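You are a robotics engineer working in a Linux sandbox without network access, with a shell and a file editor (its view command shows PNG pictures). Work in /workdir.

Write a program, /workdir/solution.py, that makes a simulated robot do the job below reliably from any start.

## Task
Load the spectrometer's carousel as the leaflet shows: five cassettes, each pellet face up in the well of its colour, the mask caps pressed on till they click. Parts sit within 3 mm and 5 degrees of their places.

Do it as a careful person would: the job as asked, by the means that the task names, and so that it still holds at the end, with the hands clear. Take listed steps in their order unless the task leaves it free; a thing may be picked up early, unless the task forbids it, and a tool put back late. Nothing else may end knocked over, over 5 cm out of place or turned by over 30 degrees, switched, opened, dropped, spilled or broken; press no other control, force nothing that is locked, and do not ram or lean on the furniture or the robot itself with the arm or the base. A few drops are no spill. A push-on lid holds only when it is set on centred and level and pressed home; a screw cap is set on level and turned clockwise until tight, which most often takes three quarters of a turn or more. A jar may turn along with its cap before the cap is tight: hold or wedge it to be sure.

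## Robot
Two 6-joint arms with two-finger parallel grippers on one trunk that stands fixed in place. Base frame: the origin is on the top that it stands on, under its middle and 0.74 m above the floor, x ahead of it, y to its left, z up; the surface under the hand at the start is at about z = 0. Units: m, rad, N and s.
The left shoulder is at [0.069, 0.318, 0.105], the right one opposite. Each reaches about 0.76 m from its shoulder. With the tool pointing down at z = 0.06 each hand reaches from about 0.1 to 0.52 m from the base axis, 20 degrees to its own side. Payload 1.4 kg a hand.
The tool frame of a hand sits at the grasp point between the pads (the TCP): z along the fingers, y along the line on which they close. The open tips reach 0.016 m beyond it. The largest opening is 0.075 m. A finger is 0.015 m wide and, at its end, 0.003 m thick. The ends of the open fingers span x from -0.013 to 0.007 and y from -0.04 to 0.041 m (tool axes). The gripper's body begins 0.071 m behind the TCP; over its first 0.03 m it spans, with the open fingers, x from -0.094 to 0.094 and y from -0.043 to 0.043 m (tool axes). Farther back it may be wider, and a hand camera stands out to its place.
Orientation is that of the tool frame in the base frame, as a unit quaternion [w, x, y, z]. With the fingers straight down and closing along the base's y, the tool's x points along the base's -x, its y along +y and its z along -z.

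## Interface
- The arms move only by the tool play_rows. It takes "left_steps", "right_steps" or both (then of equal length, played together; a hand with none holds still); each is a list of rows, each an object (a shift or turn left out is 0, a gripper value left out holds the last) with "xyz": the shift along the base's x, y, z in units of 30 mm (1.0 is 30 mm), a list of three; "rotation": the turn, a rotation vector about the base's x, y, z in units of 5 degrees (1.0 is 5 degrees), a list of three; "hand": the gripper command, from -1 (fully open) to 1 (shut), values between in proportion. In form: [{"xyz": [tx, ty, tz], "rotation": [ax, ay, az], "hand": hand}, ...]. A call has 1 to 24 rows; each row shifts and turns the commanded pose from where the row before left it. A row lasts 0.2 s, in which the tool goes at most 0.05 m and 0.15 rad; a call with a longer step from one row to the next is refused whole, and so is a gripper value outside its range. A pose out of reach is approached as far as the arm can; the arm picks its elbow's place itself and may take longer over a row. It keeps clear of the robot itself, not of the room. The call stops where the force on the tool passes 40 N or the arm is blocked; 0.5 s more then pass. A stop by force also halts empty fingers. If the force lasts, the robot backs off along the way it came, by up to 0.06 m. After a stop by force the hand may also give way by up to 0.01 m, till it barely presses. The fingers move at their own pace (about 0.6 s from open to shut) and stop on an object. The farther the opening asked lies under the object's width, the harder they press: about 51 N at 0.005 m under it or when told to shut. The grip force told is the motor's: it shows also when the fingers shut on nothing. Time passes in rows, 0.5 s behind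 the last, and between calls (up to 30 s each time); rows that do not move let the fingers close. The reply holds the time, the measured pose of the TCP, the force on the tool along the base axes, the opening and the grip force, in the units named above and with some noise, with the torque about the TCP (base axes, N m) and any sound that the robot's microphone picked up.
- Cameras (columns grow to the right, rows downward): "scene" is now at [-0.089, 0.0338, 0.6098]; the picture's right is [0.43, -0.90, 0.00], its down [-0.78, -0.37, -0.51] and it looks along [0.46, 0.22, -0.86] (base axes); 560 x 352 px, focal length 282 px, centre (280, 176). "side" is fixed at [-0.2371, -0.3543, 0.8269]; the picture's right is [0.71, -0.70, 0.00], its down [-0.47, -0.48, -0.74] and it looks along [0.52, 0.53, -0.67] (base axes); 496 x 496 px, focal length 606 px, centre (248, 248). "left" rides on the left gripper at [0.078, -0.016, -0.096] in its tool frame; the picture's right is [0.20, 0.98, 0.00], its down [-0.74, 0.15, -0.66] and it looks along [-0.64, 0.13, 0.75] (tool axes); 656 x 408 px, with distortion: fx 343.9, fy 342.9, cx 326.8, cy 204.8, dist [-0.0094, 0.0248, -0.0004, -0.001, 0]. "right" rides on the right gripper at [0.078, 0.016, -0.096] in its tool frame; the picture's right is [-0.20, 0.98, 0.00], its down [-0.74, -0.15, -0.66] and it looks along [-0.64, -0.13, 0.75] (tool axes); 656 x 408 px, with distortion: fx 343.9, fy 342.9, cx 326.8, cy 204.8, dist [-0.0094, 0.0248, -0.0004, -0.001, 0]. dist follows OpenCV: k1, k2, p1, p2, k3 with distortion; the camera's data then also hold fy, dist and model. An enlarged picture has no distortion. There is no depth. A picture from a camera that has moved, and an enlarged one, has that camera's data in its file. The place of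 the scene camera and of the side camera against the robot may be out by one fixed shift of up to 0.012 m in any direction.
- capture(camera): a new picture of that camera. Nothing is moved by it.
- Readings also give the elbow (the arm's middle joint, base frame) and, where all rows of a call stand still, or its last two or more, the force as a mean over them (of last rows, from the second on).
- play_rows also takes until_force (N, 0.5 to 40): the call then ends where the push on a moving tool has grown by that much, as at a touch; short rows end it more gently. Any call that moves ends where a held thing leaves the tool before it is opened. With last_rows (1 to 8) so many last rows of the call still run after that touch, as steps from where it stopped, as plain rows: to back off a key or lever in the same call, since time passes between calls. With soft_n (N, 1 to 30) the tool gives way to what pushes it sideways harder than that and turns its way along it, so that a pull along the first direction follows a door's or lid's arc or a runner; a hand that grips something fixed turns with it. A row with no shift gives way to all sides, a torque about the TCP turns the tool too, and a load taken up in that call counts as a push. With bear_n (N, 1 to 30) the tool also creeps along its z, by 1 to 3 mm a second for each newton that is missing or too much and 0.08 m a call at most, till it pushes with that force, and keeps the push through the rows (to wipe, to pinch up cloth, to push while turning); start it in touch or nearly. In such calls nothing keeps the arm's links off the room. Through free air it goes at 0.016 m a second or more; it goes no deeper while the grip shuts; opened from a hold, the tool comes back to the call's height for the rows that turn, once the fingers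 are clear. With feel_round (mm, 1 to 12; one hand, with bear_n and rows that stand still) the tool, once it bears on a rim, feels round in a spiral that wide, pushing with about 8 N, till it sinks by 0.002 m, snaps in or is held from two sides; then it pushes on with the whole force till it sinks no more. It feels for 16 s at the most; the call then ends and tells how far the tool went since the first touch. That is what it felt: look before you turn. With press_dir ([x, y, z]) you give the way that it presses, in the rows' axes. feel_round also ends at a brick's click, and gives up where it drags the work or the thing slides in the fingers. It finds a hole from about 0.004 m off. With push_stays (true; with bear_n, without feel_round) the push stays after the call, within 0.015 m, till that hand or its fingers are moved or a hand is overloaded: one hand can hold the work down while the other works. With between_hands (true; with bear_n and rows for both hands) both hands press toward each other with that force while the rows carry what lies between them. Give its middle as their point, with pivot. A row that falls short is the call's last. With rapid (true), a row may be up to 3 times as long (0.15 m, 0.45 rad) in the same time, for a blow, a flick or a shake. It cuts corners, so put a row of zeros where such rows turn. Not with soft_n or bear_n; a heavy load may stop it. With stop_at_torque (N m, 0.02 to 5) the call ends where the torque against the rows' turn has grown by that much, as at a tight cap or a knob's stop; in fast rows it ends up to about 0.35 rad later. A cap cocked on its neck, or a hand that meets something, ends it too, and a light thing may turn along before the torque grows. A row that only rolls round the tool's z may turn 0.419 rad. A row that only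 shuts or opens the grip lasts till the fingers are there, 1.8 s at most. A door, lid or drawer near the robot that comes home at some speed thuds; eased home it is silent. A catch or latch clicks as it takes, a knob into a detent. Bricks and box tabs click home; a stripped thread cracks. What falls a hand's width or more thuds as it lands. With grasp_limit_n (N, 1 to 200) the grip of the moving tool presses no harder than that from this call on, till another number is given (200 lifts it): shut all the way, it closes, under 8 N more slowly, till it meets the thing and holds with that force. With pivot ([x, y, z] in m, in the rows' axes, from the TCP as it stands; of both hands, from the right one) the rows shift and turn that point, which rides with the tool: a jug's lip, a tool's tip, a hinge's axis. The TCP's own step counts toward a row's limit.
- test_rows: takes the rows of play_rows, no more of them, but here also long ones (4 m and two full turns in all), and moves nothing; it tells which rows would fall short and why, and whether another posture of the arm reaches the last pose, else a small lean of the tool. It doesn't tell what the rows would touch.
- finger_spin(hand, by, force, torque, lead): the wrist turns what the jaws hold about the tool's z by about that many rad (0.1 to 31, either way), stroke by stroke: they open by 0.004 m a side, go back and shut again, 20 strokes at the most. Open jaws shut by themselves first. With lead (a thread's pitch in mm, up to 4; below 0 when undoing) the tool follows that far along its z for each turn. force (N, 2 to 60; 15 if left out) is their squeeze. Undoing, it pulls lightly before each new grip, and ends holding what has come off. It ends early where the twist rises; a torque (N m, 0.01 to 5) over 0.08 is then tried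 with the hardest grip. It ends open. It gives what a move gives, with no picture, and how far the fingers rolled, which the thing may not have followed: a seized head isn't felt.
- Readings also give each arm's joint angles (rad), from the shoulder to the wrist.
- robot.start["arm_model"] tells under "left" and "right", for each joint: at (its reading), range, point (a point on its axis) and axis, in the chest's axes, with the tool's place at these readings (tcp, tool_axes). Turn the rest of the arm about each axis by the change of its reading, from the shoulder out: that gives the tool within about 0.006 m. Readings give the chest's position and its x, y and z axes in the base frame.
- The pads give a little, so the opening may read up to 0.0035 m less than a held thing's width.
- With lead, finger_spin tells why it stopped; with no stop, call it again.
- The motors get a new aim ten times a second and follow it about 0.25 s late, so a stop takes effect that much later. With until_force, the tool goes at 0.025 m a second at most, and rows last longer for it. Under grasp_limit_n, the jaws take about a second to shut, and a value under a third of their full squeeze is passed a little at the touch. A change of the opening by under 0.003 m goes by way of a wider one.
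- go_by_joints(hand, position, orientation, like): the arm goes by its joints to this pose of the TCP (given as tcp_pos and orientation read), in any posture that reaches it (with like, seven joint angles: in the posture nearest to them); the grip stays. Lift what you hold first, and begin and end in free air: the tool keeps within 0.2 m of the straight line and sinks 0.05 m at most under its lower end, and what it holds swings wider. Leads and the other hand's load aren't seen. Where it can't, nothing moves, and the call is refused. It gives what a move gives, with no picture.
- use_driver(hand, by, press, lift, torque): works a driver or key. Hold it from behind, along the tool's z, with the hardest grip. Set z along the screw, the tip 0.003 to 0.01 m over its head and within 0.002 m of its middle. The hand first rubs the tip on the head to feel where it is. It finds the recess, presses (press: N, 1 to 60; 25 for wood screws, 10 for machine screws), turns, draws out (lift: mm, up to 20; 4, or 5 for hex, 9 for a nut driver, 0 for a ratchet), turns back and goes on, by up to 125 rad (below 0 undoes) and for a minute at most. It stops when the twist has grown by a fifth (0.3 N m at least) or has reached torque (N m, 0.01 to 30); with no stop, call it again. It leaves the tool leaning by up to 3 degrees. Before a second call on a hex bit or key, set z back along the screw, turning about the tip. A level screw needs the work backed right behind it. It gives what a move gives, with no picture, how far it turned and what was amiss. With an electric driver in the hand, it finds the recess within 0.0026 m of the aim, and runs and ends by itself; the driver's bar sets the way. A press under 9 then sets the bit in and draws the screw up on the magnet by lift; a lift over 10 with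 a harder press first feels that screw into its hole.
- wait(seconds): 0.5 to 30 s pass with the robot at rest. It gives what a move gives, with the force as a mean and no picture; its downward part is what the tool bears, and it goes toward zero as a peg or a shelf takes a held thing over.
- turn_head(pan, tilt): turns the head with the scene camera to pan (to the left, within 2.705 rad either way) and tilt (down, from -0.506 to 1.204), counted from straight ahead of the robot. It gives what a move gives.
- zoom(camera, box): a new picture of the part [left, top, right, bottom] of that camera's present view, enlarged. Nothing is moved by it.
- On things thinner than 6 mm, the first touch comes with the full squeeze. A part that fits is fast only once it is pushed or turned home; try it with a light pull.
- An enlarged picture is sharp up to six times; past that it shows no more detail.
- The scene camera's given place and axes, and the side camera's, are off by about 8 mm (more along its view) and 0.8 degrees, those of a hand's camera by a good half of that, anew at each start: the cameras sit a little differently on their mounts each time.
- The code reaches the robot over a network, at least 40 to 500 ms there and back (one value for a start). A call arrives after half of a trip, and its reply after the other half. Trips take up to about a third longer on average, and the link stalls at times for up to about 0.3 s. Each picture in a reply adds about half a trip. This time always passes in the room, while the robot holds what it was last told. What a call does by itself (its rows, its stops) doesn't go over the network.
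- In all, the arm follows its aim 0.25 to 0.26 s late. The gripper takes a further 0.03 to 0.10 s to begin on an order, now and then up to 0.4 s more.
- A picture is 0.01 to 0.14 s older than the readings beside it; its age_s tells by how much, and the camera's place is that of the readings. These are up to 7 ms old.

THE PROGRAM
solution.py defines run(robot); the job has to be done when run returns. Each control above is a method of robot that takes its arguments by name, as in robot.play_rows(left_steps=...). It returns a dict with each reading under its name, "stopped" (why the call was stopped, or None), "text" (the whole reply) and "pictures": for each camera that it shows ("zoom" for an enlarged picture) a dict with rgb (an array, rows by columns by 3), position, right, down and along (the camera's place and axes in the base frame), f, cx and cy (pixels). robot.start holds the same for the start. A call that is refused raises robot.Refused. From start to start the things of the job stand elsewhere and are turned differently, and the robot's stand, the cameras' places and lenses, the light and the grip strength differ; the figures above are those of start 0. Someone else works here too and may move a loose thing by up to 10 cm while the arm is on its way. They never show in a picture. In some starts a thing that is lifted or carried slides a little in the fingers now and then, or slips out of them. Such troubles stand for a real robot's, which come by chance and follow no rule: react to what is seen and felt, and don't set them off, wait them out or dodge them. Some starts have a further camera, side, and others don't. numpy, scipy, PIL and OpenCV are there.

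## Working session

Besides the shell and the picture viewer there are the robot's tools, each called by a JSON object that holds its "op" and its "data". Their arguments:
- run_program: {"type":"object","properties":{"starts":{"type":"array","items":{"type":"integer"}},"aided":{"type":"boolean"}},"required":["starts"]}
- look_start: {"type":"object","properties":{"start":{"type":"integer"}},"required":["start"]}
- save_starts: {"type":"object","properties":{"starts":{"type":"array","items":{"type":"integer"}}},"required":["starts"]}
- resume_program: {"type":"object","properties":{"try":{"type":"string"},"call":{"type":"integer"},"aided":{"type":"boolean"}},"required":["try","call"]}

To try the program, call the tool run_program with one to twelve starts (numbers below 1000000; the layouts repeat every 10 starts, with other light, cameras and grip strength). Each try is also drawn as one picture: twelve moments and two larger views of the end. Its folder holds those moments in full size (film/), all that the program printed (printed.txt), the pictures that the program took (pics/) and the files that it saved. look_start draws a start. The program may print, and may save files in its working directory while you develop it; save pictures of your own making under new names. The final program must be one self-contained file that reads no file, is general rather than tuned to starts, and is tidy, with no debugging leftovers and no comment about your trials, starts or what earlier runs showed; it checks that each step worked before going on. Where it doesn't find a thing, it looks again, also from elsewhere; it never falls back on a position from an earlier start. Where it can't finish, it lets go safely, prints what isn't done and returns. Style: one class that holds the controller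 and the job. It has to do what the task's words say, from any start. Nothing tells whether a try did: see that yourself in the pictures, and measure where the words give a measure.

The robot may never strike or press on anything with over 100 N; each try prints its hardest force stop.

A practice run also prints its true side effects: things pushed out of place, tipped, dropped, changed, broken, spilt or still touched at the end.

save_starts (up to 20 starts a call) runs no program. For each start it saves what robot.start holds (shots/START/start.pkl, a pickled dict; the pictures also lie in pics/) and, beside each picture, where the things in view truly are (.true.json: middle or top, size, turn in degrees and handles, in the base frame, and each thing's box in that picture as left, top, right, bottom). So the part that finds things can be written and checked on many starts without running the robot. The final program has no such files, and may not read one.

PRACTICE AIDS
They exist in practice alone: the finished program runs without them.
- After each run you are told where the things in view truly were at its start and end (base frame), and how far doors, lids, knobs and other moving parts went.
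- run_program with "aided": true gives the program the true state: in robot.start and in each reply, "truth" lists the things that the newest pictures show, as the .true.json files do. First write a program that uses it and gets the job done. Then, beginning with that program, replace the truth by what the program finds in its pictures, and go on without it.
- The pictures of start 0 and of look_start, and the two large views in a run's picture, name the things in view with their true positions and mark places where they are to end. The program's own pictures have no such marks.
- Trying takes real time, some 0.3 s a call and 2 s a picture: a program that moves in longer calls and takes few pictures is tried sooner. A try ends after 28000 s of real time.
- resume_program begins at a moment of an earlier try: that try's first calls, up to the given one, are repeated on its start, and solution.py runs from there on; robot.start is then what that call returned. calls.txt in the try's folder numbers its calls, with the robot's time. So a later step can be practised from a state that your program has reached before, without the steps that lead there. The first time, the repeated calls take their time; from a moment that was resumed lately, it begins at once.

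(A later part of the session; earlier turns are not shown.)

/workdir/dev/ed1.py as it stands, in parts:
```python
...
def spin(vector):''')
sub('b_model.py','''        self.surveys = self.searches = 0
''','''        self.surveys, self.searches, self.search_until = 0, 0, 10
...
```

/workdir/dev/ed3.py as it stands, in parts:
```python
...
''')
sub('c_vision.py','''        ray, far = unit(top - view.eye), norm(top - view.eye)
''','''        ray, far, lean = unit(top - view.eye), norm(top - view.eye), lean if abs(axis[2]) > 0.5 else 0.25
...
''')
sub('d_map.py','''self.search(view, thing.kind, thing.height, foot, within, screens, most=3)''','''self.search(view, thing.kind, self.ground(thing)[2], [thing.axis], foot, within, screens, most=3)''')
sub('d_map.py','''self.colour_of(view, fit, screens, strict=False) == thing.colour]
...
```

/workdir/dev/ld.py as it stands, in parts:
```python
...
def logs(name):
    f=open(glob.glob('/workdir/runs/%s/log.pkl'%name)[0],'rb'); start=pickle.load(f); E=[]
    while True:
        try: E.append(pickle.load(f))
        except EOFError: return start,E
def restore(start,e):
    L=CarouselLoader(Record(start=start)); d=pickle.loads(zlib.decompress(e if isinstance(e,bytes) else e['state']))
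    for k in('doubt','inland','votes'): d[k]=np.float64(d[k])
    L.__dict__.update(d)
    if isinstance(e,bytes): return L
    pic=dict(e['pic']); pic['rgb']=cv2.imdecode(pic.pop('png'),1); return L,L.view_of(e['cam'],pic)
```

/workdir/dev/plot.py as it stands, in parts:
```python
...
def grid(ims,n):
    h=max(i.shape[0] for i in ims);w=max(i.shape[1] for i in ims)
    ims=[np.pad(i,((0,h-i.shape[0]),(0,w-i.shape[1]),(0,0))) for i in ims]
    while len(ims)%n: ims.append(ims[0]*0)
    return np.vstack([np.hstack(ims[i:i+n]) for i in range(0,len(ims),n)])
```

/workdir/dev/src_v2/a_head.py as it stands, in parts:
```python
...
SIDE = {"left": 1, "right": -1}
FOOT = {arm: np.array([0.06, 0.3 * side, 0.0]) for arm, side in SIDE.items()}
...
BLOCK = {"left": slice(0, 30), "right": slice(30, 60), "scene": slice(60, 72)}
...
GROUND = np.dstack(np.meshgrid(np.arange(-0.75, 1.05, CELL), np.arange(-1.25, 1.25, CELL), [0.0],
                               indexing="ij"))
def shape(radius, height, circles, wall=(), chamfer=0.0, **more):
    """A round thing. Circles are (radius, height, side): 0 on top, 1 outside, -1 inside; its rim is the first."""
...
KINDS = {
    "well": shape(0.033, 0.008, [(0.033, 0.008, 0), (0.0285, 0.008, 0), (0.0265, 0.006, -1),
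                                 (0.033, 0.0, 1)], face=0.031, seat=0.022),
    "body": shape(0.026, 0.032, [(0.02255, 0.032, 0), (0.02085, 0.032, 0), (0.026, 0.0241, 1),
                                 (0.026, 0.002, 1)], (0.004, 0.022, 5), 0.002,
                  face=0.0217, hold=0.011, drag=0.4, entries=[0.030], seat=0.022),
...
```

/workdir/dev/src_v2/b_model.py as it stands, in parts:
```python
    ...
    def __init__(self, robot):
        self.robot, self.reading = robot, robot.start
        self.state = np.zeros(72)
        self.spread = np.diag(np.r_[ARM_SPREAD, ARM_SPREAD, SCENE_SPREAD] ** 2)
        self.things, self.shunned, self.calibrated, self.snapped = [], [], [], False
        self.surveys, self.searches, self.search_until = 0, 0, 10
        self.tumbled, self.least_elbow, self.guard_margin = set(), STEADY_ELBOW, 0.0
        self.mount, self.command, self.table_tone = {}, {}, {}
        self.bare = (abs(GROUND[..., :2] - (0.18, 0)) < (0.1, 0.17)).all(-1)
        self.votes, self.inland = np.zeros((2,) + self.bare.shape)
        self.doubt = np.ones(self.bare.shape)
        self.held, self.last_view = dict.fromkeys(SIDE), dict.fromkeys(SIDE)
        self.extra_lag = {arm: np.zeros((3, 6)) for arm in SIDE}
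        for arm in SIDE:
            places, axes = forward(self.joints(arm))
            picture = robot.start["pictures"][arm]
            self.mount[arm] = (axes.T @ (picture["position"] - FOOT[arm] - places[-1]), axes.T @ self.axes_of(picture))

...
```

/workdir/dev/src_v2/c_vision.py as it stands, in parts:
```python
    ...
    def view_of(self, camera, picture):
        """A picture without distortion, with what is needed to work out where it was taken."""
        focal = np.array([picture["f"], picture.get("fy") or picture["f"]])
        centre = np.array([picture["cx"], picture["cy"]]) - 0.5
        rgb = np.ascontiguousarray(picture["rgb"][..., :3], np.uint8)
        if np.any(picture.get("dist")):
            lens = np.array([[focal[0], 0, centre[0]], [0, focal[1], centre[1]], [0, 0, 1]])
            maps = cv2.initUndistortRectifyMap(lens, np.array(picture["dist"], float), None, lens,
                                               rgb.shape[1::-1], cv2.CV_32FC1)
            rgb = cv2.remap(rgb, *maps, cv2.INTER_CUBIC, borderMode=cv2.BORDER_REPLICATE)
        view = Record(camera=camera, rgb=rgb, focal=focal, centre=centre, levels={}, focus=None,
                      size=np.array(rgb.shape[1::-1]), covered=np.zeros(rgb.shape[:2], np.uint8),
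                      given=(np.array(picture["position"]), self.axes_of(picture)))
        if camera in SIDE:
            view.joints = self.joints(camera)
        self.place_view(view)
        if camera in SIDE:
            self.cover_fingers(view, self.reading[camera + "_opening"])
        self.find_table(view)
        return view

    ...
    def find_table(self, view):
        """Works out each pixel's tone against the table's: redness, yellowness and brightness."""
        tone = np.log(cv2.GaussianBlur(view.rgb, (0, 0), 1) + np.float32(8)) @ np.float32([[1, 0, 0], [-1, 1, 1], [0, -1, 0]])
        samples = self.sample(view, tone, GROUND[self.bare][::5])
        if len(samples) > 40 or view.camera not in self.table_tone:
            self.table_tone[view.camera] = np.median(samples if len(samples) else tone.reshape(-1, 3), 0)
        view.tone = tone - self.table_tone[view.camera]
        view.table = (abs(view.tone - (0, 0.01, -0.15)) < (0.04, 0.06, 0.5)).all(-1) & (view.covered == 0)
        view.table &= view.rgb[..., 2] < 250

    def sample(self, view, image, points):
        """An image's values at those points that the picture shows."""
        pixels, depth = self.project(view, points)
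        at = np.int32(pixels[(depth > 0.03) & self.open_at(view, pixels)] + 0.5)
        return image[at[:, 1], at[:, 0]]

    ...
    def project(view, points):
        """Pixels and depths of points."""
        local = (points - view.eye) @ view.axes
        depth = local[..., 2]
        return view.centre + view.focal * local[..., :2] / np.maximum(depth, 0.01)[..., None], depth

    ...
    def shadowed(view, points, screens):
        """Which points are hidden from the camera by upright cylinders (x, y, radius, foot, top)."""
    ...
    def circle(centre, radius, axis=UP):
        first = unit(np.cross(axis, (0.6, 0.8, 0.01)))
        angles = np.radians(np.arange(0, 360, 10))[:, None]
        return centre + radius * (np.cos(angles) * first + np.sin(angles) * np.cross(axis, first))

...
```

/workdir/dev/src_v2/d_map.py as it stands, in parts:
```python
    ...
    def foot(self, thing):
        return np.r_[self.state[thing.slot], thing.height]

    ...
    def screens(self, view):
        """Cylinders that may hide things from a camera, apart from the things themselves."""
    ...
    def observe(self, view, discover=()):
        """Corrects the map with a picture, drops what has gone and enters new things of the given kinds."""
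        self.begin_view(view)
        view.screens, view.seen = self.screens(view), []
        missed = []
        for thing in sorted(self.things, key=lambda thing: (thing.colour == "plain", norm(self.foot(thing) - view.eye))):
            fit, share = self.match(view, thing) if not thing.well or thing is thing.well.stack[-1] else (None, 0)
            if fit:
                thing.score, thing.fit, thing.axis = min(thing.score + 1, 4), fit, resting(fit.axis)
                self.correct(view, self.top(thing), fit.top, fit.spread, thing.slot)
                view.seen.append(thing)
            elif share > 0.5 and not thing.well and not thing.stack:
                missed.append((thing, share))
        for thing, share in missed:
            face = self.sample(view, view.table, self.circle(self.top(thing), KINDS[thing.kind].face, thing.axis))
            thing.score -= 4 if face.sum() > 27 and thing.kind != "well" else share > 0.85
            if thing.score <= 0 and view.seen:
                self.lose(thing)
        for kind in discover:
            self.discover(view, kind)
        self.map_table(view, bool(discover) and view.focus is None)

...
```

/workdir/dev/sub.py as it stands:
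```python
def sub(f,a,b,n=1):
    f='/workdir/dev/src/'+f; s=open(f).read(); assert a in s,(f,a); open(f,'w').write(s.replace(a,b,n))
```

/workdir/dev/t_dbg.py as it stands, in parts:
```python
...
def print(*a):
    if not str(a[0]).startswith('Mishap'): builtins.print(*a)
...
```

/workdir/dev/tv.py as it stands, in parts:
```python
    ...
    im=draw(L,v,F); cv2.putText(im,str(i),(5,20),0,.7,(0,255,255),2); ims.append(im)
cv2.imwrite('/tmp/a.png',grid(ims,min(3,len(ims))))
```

View /tmp/b.png

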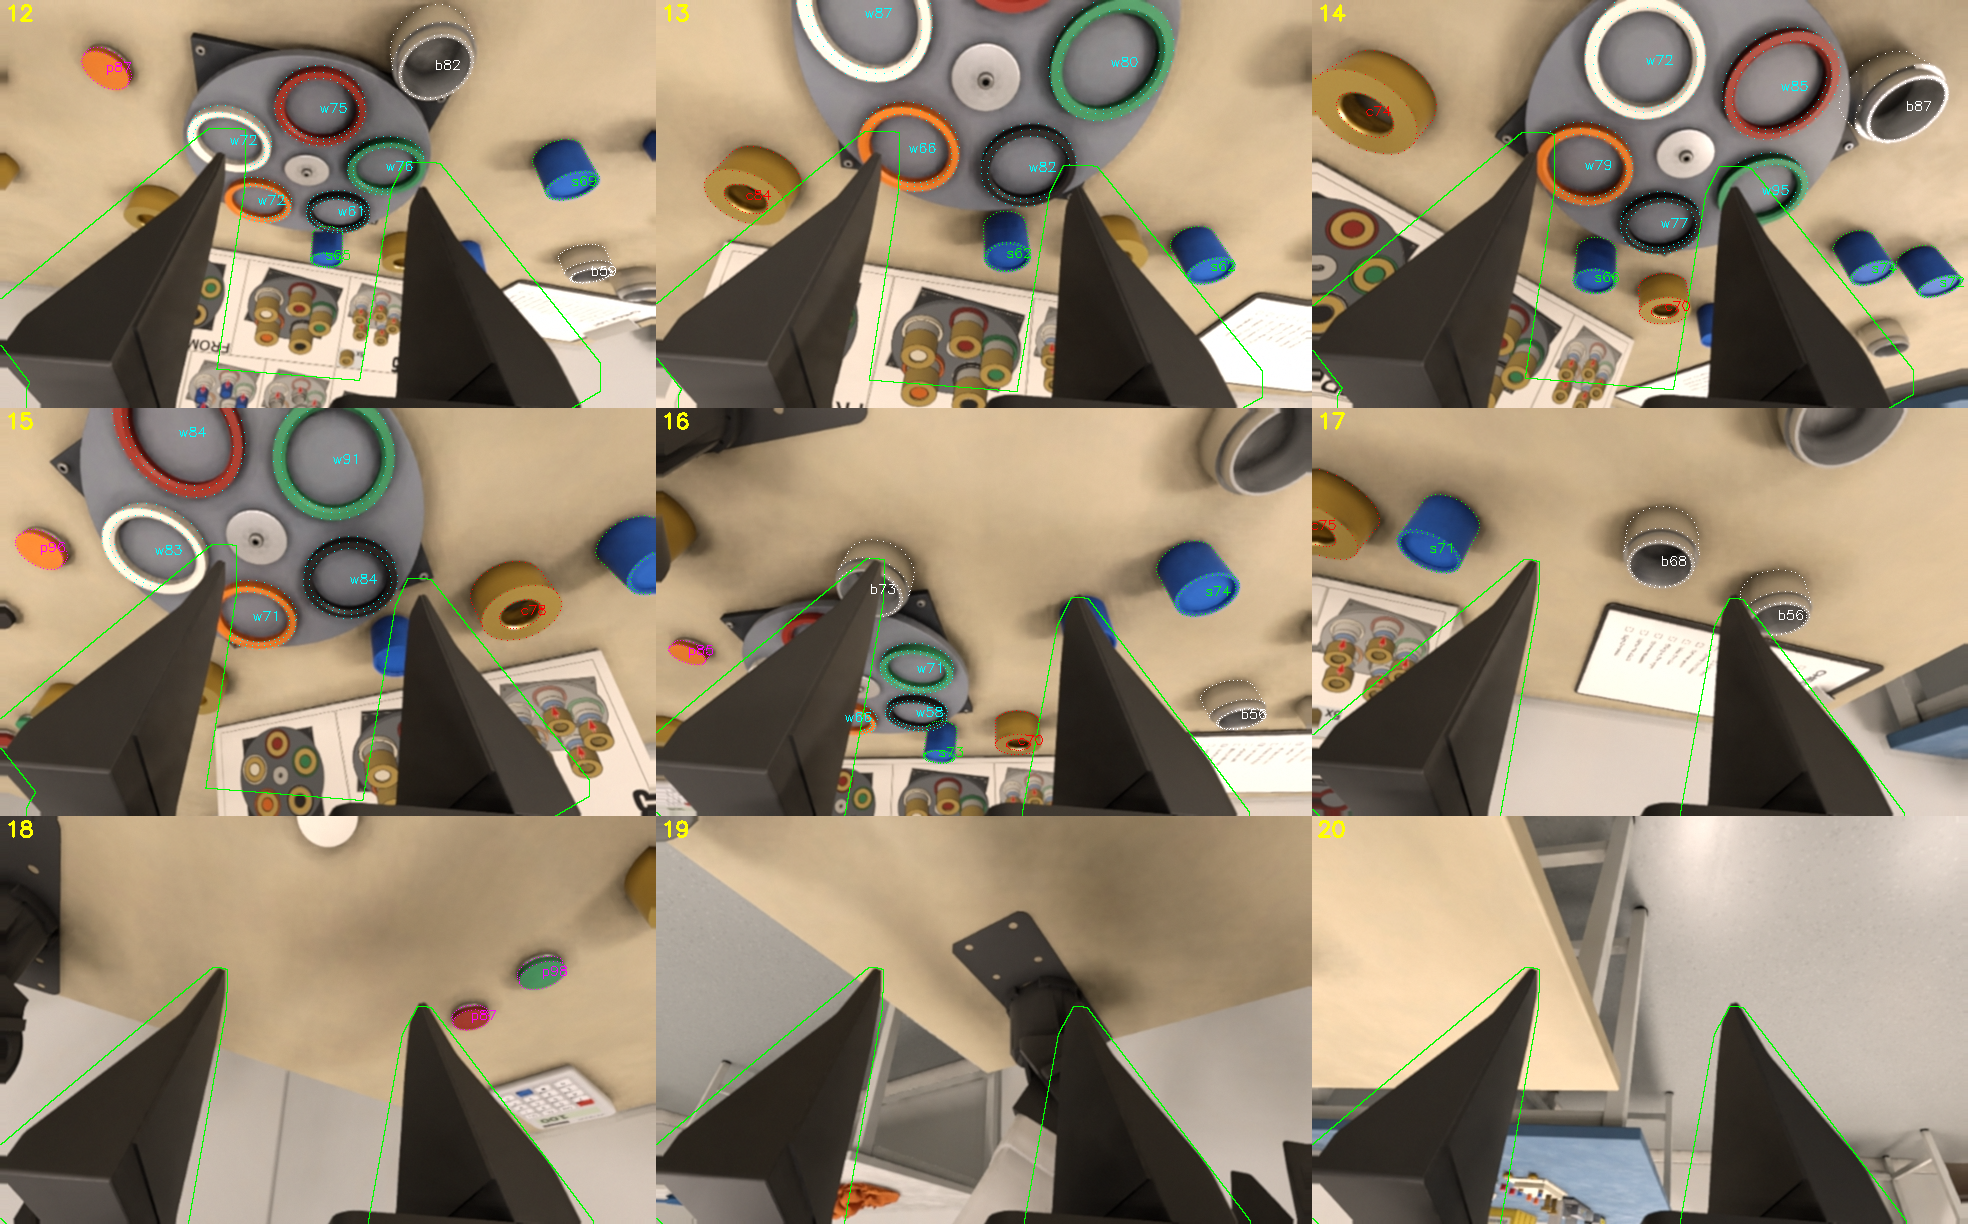

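```bash
cd /workdir/dev; cat > mp.py <<'E'
"""mp.py run view...: doubt and bare maps"""
from ld import *
start,E=logs(sys.argv[1]); ims=[]
for k in sys.argv[2:]:
    L,v=restore(start,E[int(k)-1]); im=np.zeros(L.bare.shape+(3,),np.uint8); im[...,1]=L.bare*110; im[...,2]=np.clip(L.doubt,0,1)**.5*255; im[...,0]=(L.inland>0)*120
    im=cv2.resize(im,None,fx=4,fy=4,interpolation=0); P=lambda p:(int((p[1]+1.25)*400+2),int((p[0]+.75)*400+2))
    for t in L.things: cv2.circle(im,P(L.foot(t)),int(KINDS[t.kind].radius*400),(255,255,255),1)
    for t in E[int(k)-1]['truth']: cv2.circle(im,P(t['centre']),2,(0,255,255),-1)
    for a in SIDE: cv2.circle(im,P(FOOT[a]),18,(255,255,0),1)
    im=im[::-1,::-1][:560,100:900].copy(); cv2.putText(im,k,(5,20),0,.7,(0,255,255),2); ims.append(im)
cv2.imwrite('/tmp/a.png',grid(ims,min(2,len(ims))))
E
python3 mp.py 026_start13 12 21 35 100; cp /tmp/a.png /tmp/b.png; python3 tv.py 026_start13 63 86 90 94 106 122 -d
```

```text
(no output)
```

View /tmp/b.png

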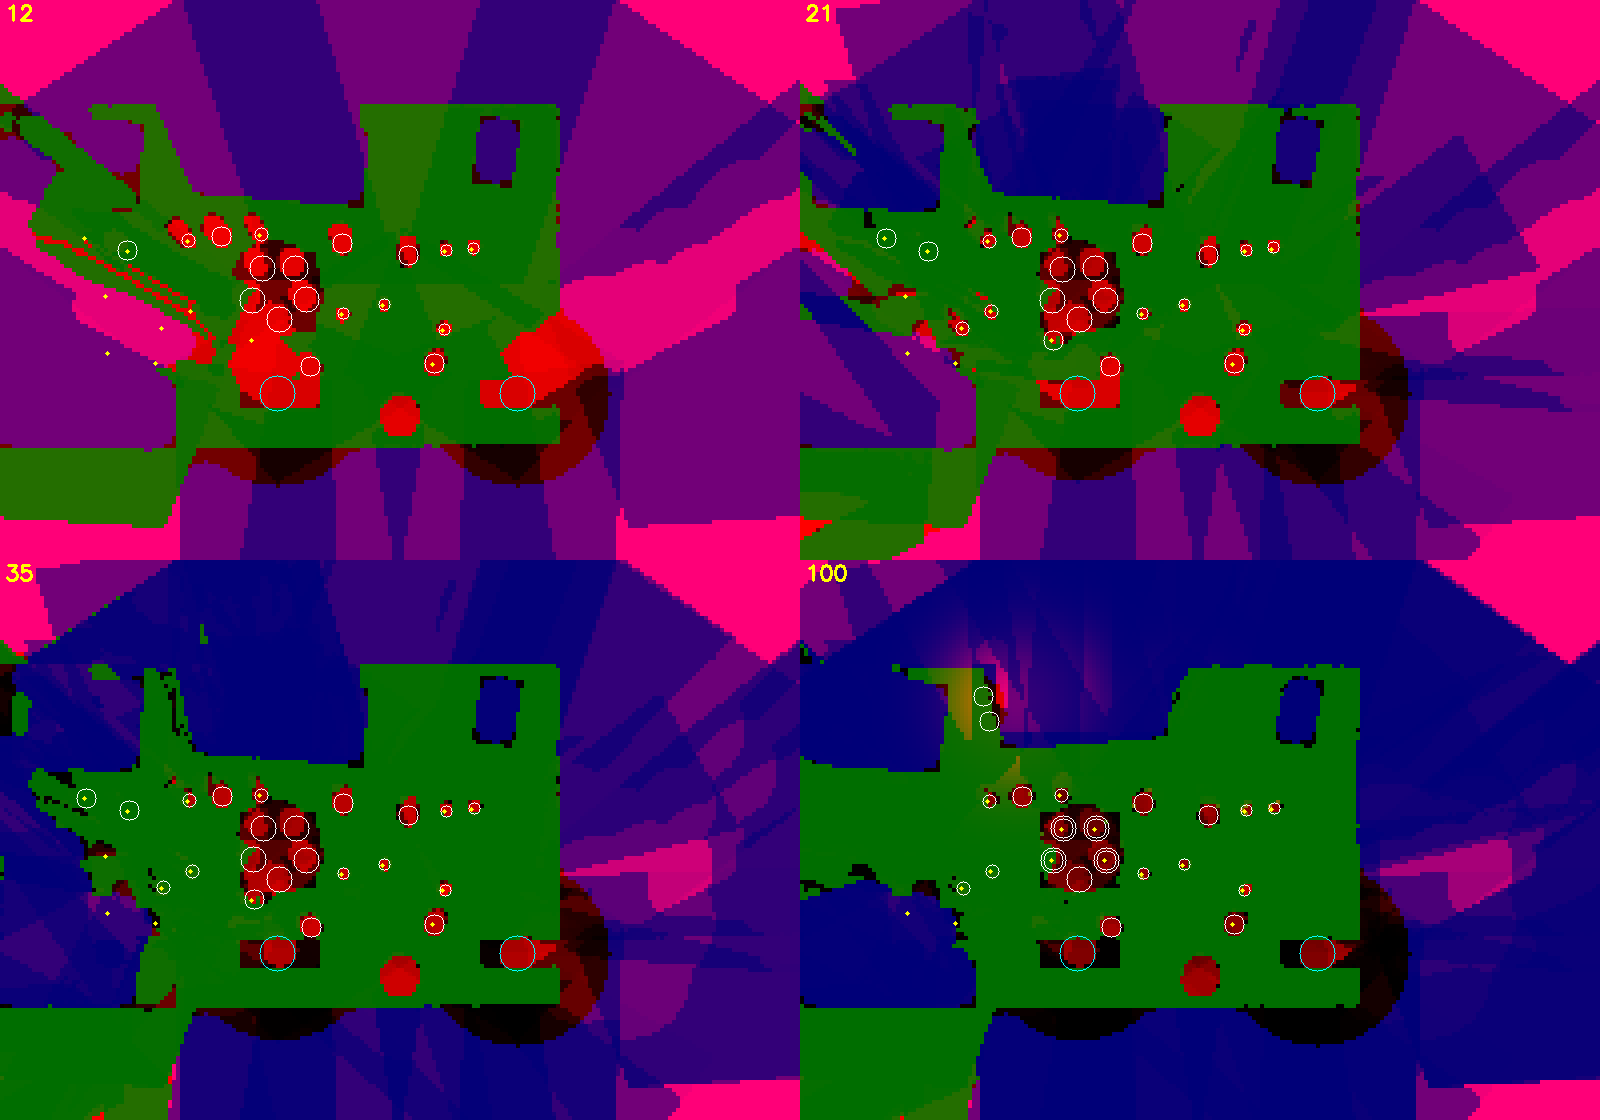

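View /tmp/a.png

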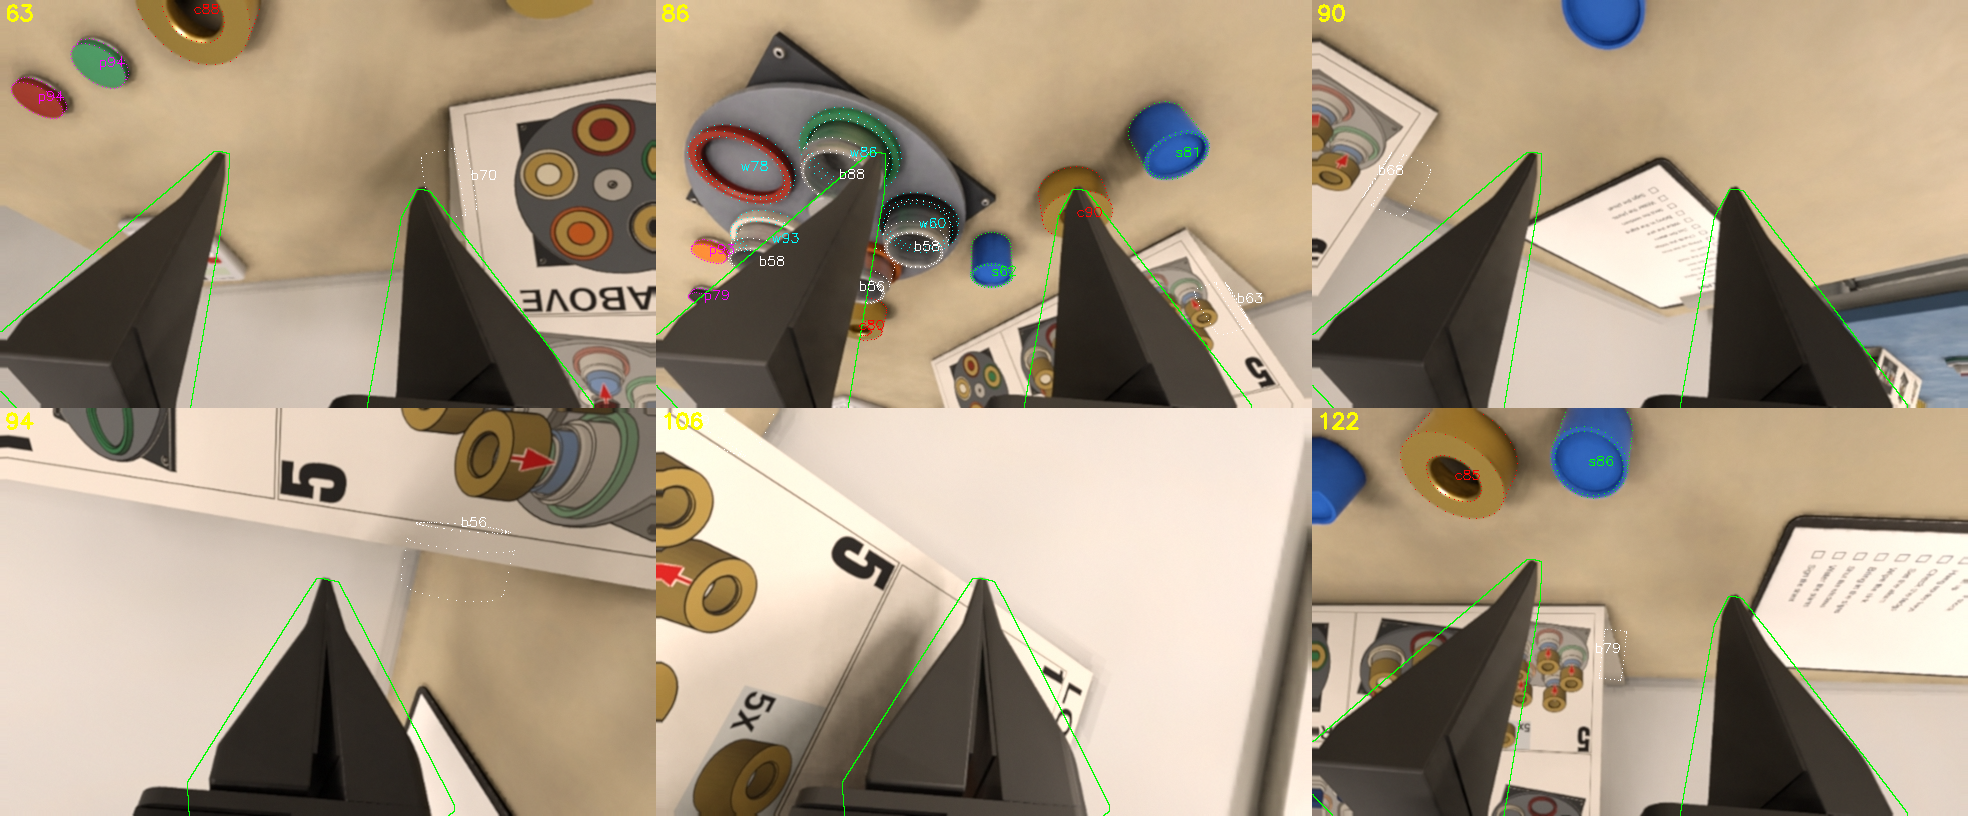

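```bash
cd /workdir/dev; cat > tb.py <<'E'
"""tb.py run view...: table mask"""
from ld import *
start,E=logs(sys.argv[1]); ims=[]
for k in sys.argv[2:]:
    L,v=restore(start,E[int(k)-1]); a=v.rgb[:,:,::-1].copy(); b=a.copy(); b[v.table]=b[v.table]//2+np.uint8((0,120,0))
    for t in E[int(k)-1]['truth']:
        p,d=L.project(v,np.array(t['centre']))
        if d>0: cv2.circle(b,tuple(np.int32(p)),3,(0,0,255),-1)
    cv2.putText(a,k,(5,20),0,.7,(0,255,255),2); ims.append(cv2.resize(np.vstack([a,b]),(480,int(480*2*a.shape[0]/a.shape[1]))))
cv2.imwrite('/tmp/a.png',grid(ims,min(4,len(ims))))
E
python3 tb.py 026_start13 7 8 27 28 16 20 32 33
```

```text
(no output)
```

View /tmp/a.png

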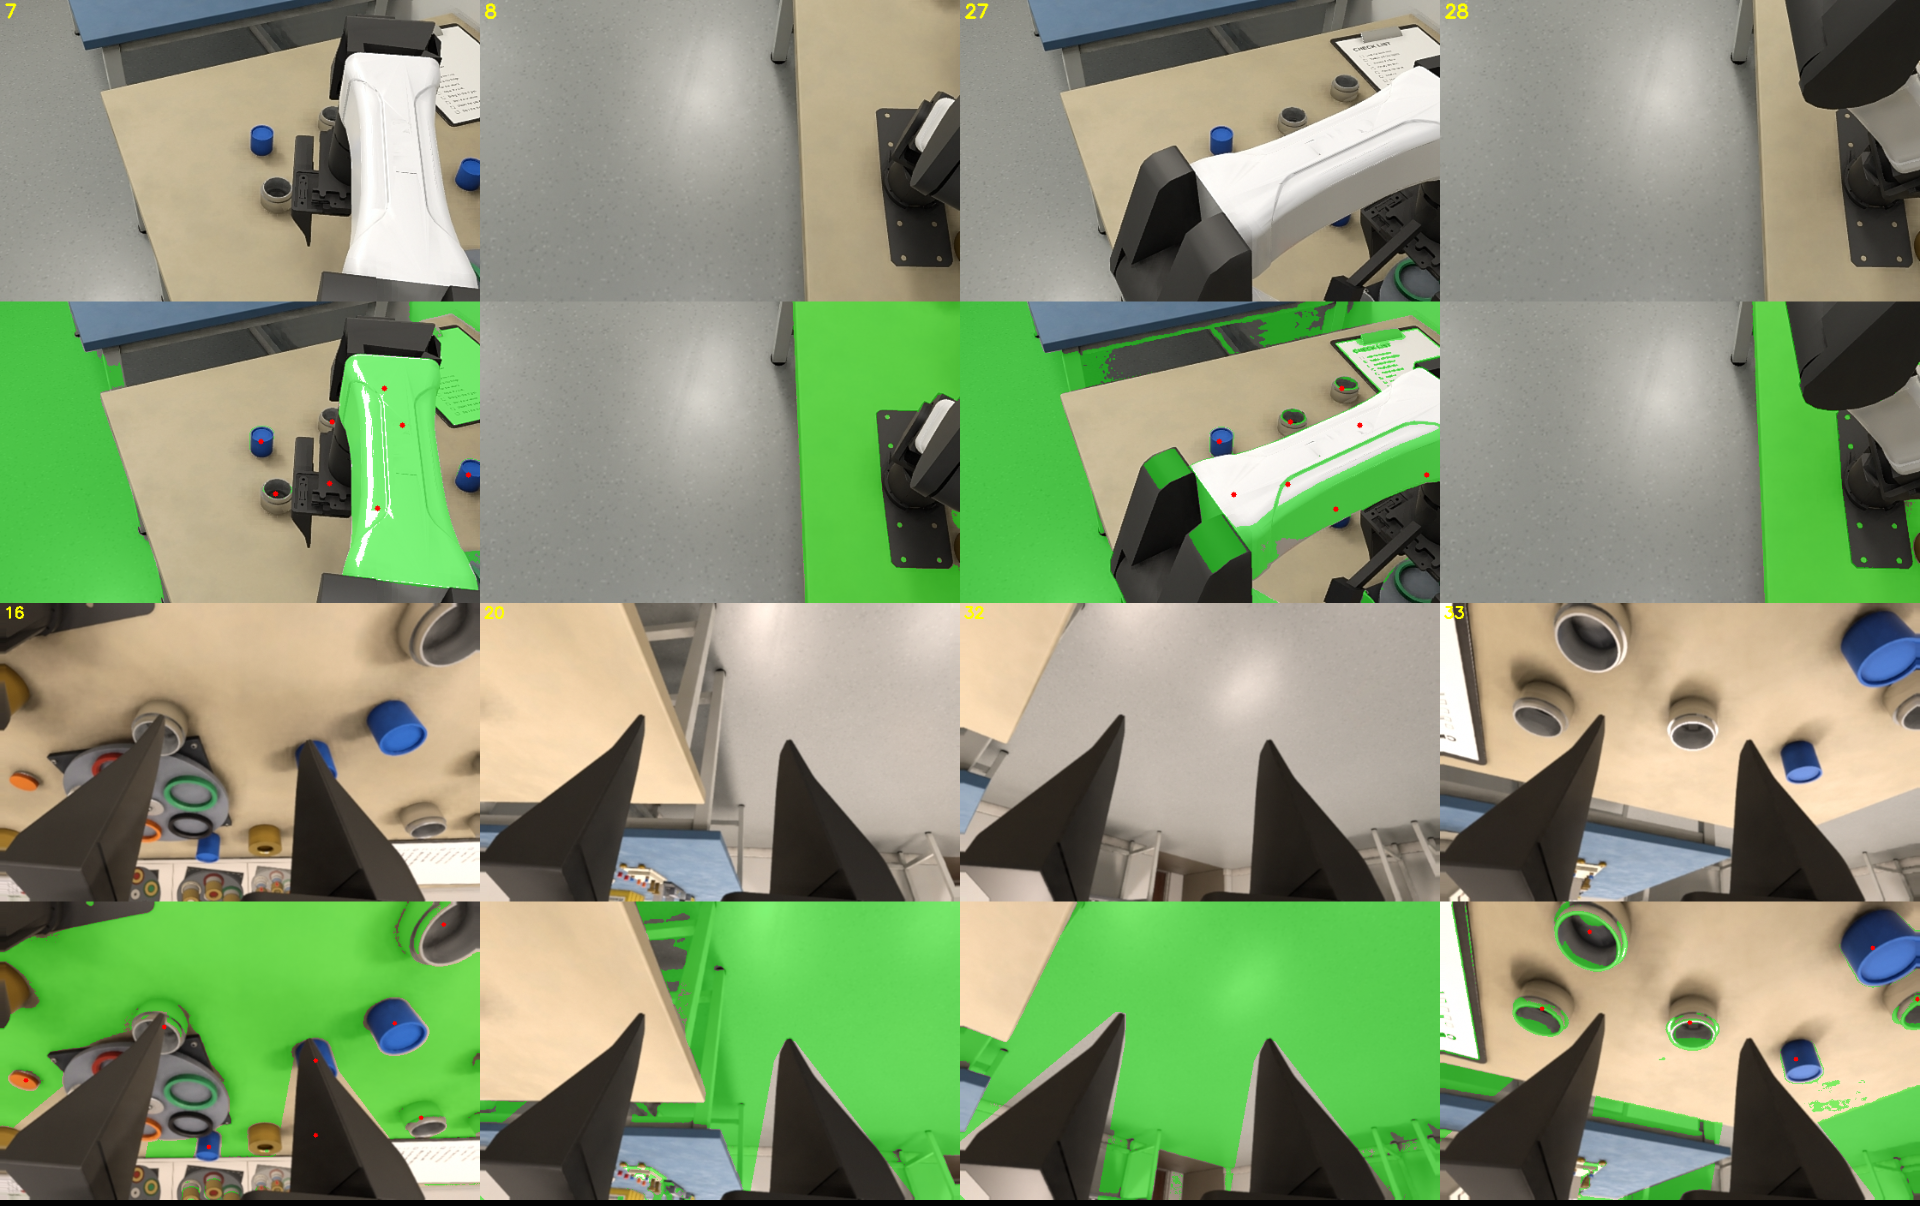

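```bash
cd /workdir/dev; export OMP_NUM_THREADS=1 OPENBLAS_NUM_THREADS=1; cat > x4.py <<'E'
from ld import *
np.set_printoptions(precision=2,suppress=True,linewidth=200)
for n in ['026_start%d'%k for k in range(10,20)]:
    start,E=logs(n); T={}
    for e in E[::1]:
        d=pickle.loads(zlib.decompress(e['state']))
        for c,t in d['table_tone'].items(): T.setdefault(c,[]).append(tuple(t))
    out=n
    for c,t in T.items():
        u=np.array([a for a,b in zip(t,[None]+t) if a!=b]); m=np.median(u,0); out+='  %s n%d %s first %s lo %s hi %s'%(c[0],len(u),m[:2],(u[0]-m)[:2],(u-m).min(0),(u-m).max(0))+'\n           '
    print(out.rstrip())
E
python3 x4.py
```

```text
026_start10  s n10 [0.17 0.23] first [-0. -0.] lo [-0.05 -0.16 -0.05] hi [0.   0.01 0.11]
             l n72 [0.08 0.21] first [0. 0.] lo [-0.01 -0.03 -0.16] hi [0.01 0.02 0.11]
026_start11  s n11 [0.12 0.2 ] first [0. 0.] lo [-0.09 -0.18 -0.18] hi [0.01 0.01 0.32]
             l n101 [0.09 0.15] first [0. 0.] lo [-0.01 -0.03 -0.22] hi [0.01 0.03 0.14]
026_start12  s n33 [0.1  0.26] first [0.01 0.01] lo [-0.06 -0.14 -0.27] hi [0.01 0.02 0.18]
             l n117 [0.16 0.27] first [0. 0.] lo [-0.01 -0.04 -0.19] hi [0.02 0.03 0.15]
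             r n6 [0.11 0.24] first [-0.01 -0.05] lo [-0.01 -0.05 -0.19] hi [0.02 0.03 0.15]
026_start13  s n60 [0.08 0.21] first [0. 0.] lo [-0.08 -0.2  -0.09] hi [0.01 0.01 0.45]
             l n64 [0.13 0.22] first [-0. -0.] lo [-0.08 -0.16 -0.19] hi [0.01 0.02 0.15]
026_start14  s n11 [0.16 0.24] first [0. 0.] lo [-0.07 -0.18 -0.1 ] hi [0.   0.01 0.11]
             l n82 [0.12 0.18] first [-0.  0.] lo [-0.09 -0.17 -0.31] hi [0.02 0.02 0.14]
             r n5 [0.11 0.14] first [-0.   -0.01] lo [-0.   -0.01 -0.16] hi [0.01 0.03 0.03]
026_start15  s n10 [0.12 0.19] first [ 0. -0.] lo [-0.01 -0.01 -0.13] hi [0.01 0.02 0.09]
             r n79 [0.08 0.17] first [-0. -0.] lo [-0.01 -0.02 -0.2 ] hi [0.02 0.02 0.14]
             l n5 [0.1  0.15] first [0. 0.] lo [-0.   -0.05 -1.36] hi [0.   0.02 0.07]
026_start16  s n22 [0.13 0.2 ] first [0. 0.] lo [-0.05 -0.13 -0.29] hi [0.01 0.02 0.21]
             l n99 [0.09 0.16] first [-0.   -0.01] lo [-0.01 -0.03 -0.45] hi [0.02 0.04 0.15]
             r n9 [0.06 0.15] first [-0.01 -0.02] lo [-0.01 -0.02 -0.28] hi [0.01 0.02 0.17]
026_start17  s n11 [0.05 0.17] first [0.   0.01] lo [-0.04 -0.14 -0.18] hi [0.02 0.02 0.07]
             l n79 [0.11 0.17] first [-0.  0.] lo [-0.07 -0.03 -0.46] hi [0.02 0.05 0.15]
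026_start18  s n11 [0.05 0.14] first [0.   0.01] lo [-0.06 -0.17 -0.19] hi [0.01 0.01 0.21]
             l n77 [-0.04  0.06] first [0. 0.] lo [-0.   -0.02 -0.21] hi [0.01 0.03 0.19]
026_start19  s n9 [0.11 0.21] first [0. 0.] lo [-0.01 -0.   -0.16] hi [0.01 0.02 0.07]
             r n82 [0.07 0.16] first [-0. -0.] lo [-0.   -0.01 -0.23] hi [0.01 0.03 0.11]
             l n5 [0.05 0.14] first [-0.01 -0.04] lo [-0.01 -0.04 -0.11] hi [0.   0.01 0.06]
```

```bash
cd /workdir/dev; python3 - <<'E'
from sub import sub
sub('c_vision.py','''        samples = self.sample(view, tone, GROUND[self.bare][::5])
        if len(samples) > 40 or view.camera not in self.table_tone:
            self.table_tone[view.camera] = np.median(samples if len(samples) else tone.reshape(-1, 3), 0)
        view.tone = tone - self.table_tone[view.camera]
''','''        points, earlier = GROUND[self.bare][::5], self.table_tones[view.camera]
        samples = self.sample(view, tone, points[~self.shadowed(view, points, view.screens)])
        if len(samples) > 40 or not earlier:
            earlier.append(np.median(samples if len(samples) else tone.reshape(-1, 3), 0))
        usual = sorted(earlier, key=lambda tone: tone[1])[len(earlier) // 2]
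        samples = samples[(abs(samples - usual) < (0.05, 0.06, 0.6)).all(-1)]
        view.tone = tone - (np.median(samples, 0) if len(samples) > 40 else usual)
''')
sub('c_vision.py','''        self.find_table(view)
''','''        view.screens = self.screens(view)
        self.find_table(view)
''')
sub('d_map.py','''        view.screens, view.seen = self.screens(view), []
        missed = []''','''        view.seen, missed = [], []''')
sub('b_model.py','self.mount, self.command, self.table_tone = {}, {}, {}','self.mount, self.command, self.table_tones = {}, {}, {camera: [] for camera in BLOCK}')
E
for s in 10 16 19; do grep -A4 "INSERT cap" ../runs/026_start$s/trace.txt >/dev/null; awk '/INSERT/{k=$4} k=="cap" && /seated|entered|check off/' ../runs/026_start$s/trace.txt | cut -c1-120 | grep -B2 -A1 "snap False"; done; awk '/INSERT/{k=$4} k=="cap" && /seated/' ../runs/026_*/trace.txt | cut -c1-90 | awk '{$1="";$2="";print}' | grep True | head -20
```

```text
[579 v79]   entered [-1.2 -0.1 11.6] (mouth 21)
[582 v79]   entered [-1.  -0.2  0.8] (mouth 8)
[586 v79]   seated [-6.1  0.2 -4.8] snap False F [0.5, -4.3, 20.5] 
[590 v80]   check off [0.2 0.5] lean [0.2 0.2] q 0.93 
[793 v120]   entered [-0.6 -0.6 14.6] (mouth 21)
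[800 v120]   entered [-1.1 -0.2  4.1] (mouth 8)
[805 v120]   seated [-6.3  1.3 -1.5] snap False F [1.3, 0.3, 22.0] 
[809 v121]   check off [-0.6 -0.3] lean [ 0.3 -0. ] q 0.94 
[496 v77]   entered [-0.7 -0.1 13.3] (mouth 21)
[503 v77]   entered [0.  0.1 7.9] (mouth 8)
[508 v77]   seated [-6.8 -3.4 -8. ] snap False F [0.8, 0.0, 20.1] truth[ 503. -190.   61.] tilt 0
[512 v78]   check off [-0.8 -0. ] lean [ 0.2 -0. ] q 0.86 truth[ 503. -191.   62.] tilt 0
  seated [-1.6 0.2 -0.7] snap True F [-0.8, -0.7, 8.2] truth[372. 259. 62.] ti
  seated [-1.8 1.3 -1.2] snap True F [-0.7, -1.7, 7.3]
  seated [-2.9 0. -0.7] snap True F [-0.6, -2.2, 8.8]
  seated [-4.1 -1.8 -0.7] snap True F [0.7, -4.8, 9.3]
  seated [-1.3 -1. -1.3] snap True F [0.5, 0.4, 9.0]
  seated [-2.5 -0.1 -1.2] snap True F [-2.4, 2.3, 5.7] truth[445. 132. 62.] ti
  seated [-1. -0.7 -0.1] snap True F [-3.6, 0.3, 6.8]
  seated [-1.1 0.2 -0.6] snap True F [0.6, -0.2, 7.6]
  seated [-2.2 -0. -0.5] snap True F [0.2, 0.8, 8.8]
  seated [-4. -0.8 -1.8] snap True F [1.7, 0.3, 13.4]
  seated [-1.6 -0.4 -0.5] snap True F [6.9, -1.9, 12.7] truth[445. 133. 62.] t
  seated [-2.9 2. -1.2] snap True F [1.5, 0.0, 8.1]
  seated [-2.2 1.1 -0.8] snap True F [3.1, -0.8, 11.1]
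  seated [-2.5 0.8 -1. ] snap True F [4.7, -1.8, 10.7]
  seated [-3. 0.2 -1.1] snap True F [-0.2, -1.2, 7.0]
  seated [-2.6 -1.8 -1.1] snap True F [0.9, 1.7, 7.5]
  seated [-1.7 -1.5 -0.2] snap True F [2.0, 0.5, 9.3]
  seated [-3.8 0.8 -1.8] snap True F [0.2, 0.3, 13.1]
  seated [-6.7 1. -3.5] snap True F [0.9, 0.4, 15.8] truth[314. 251. 62.] til
  seated [-1.7 -2.1 -1.1] snap True F [3.7, 2.7, 11.8]
```

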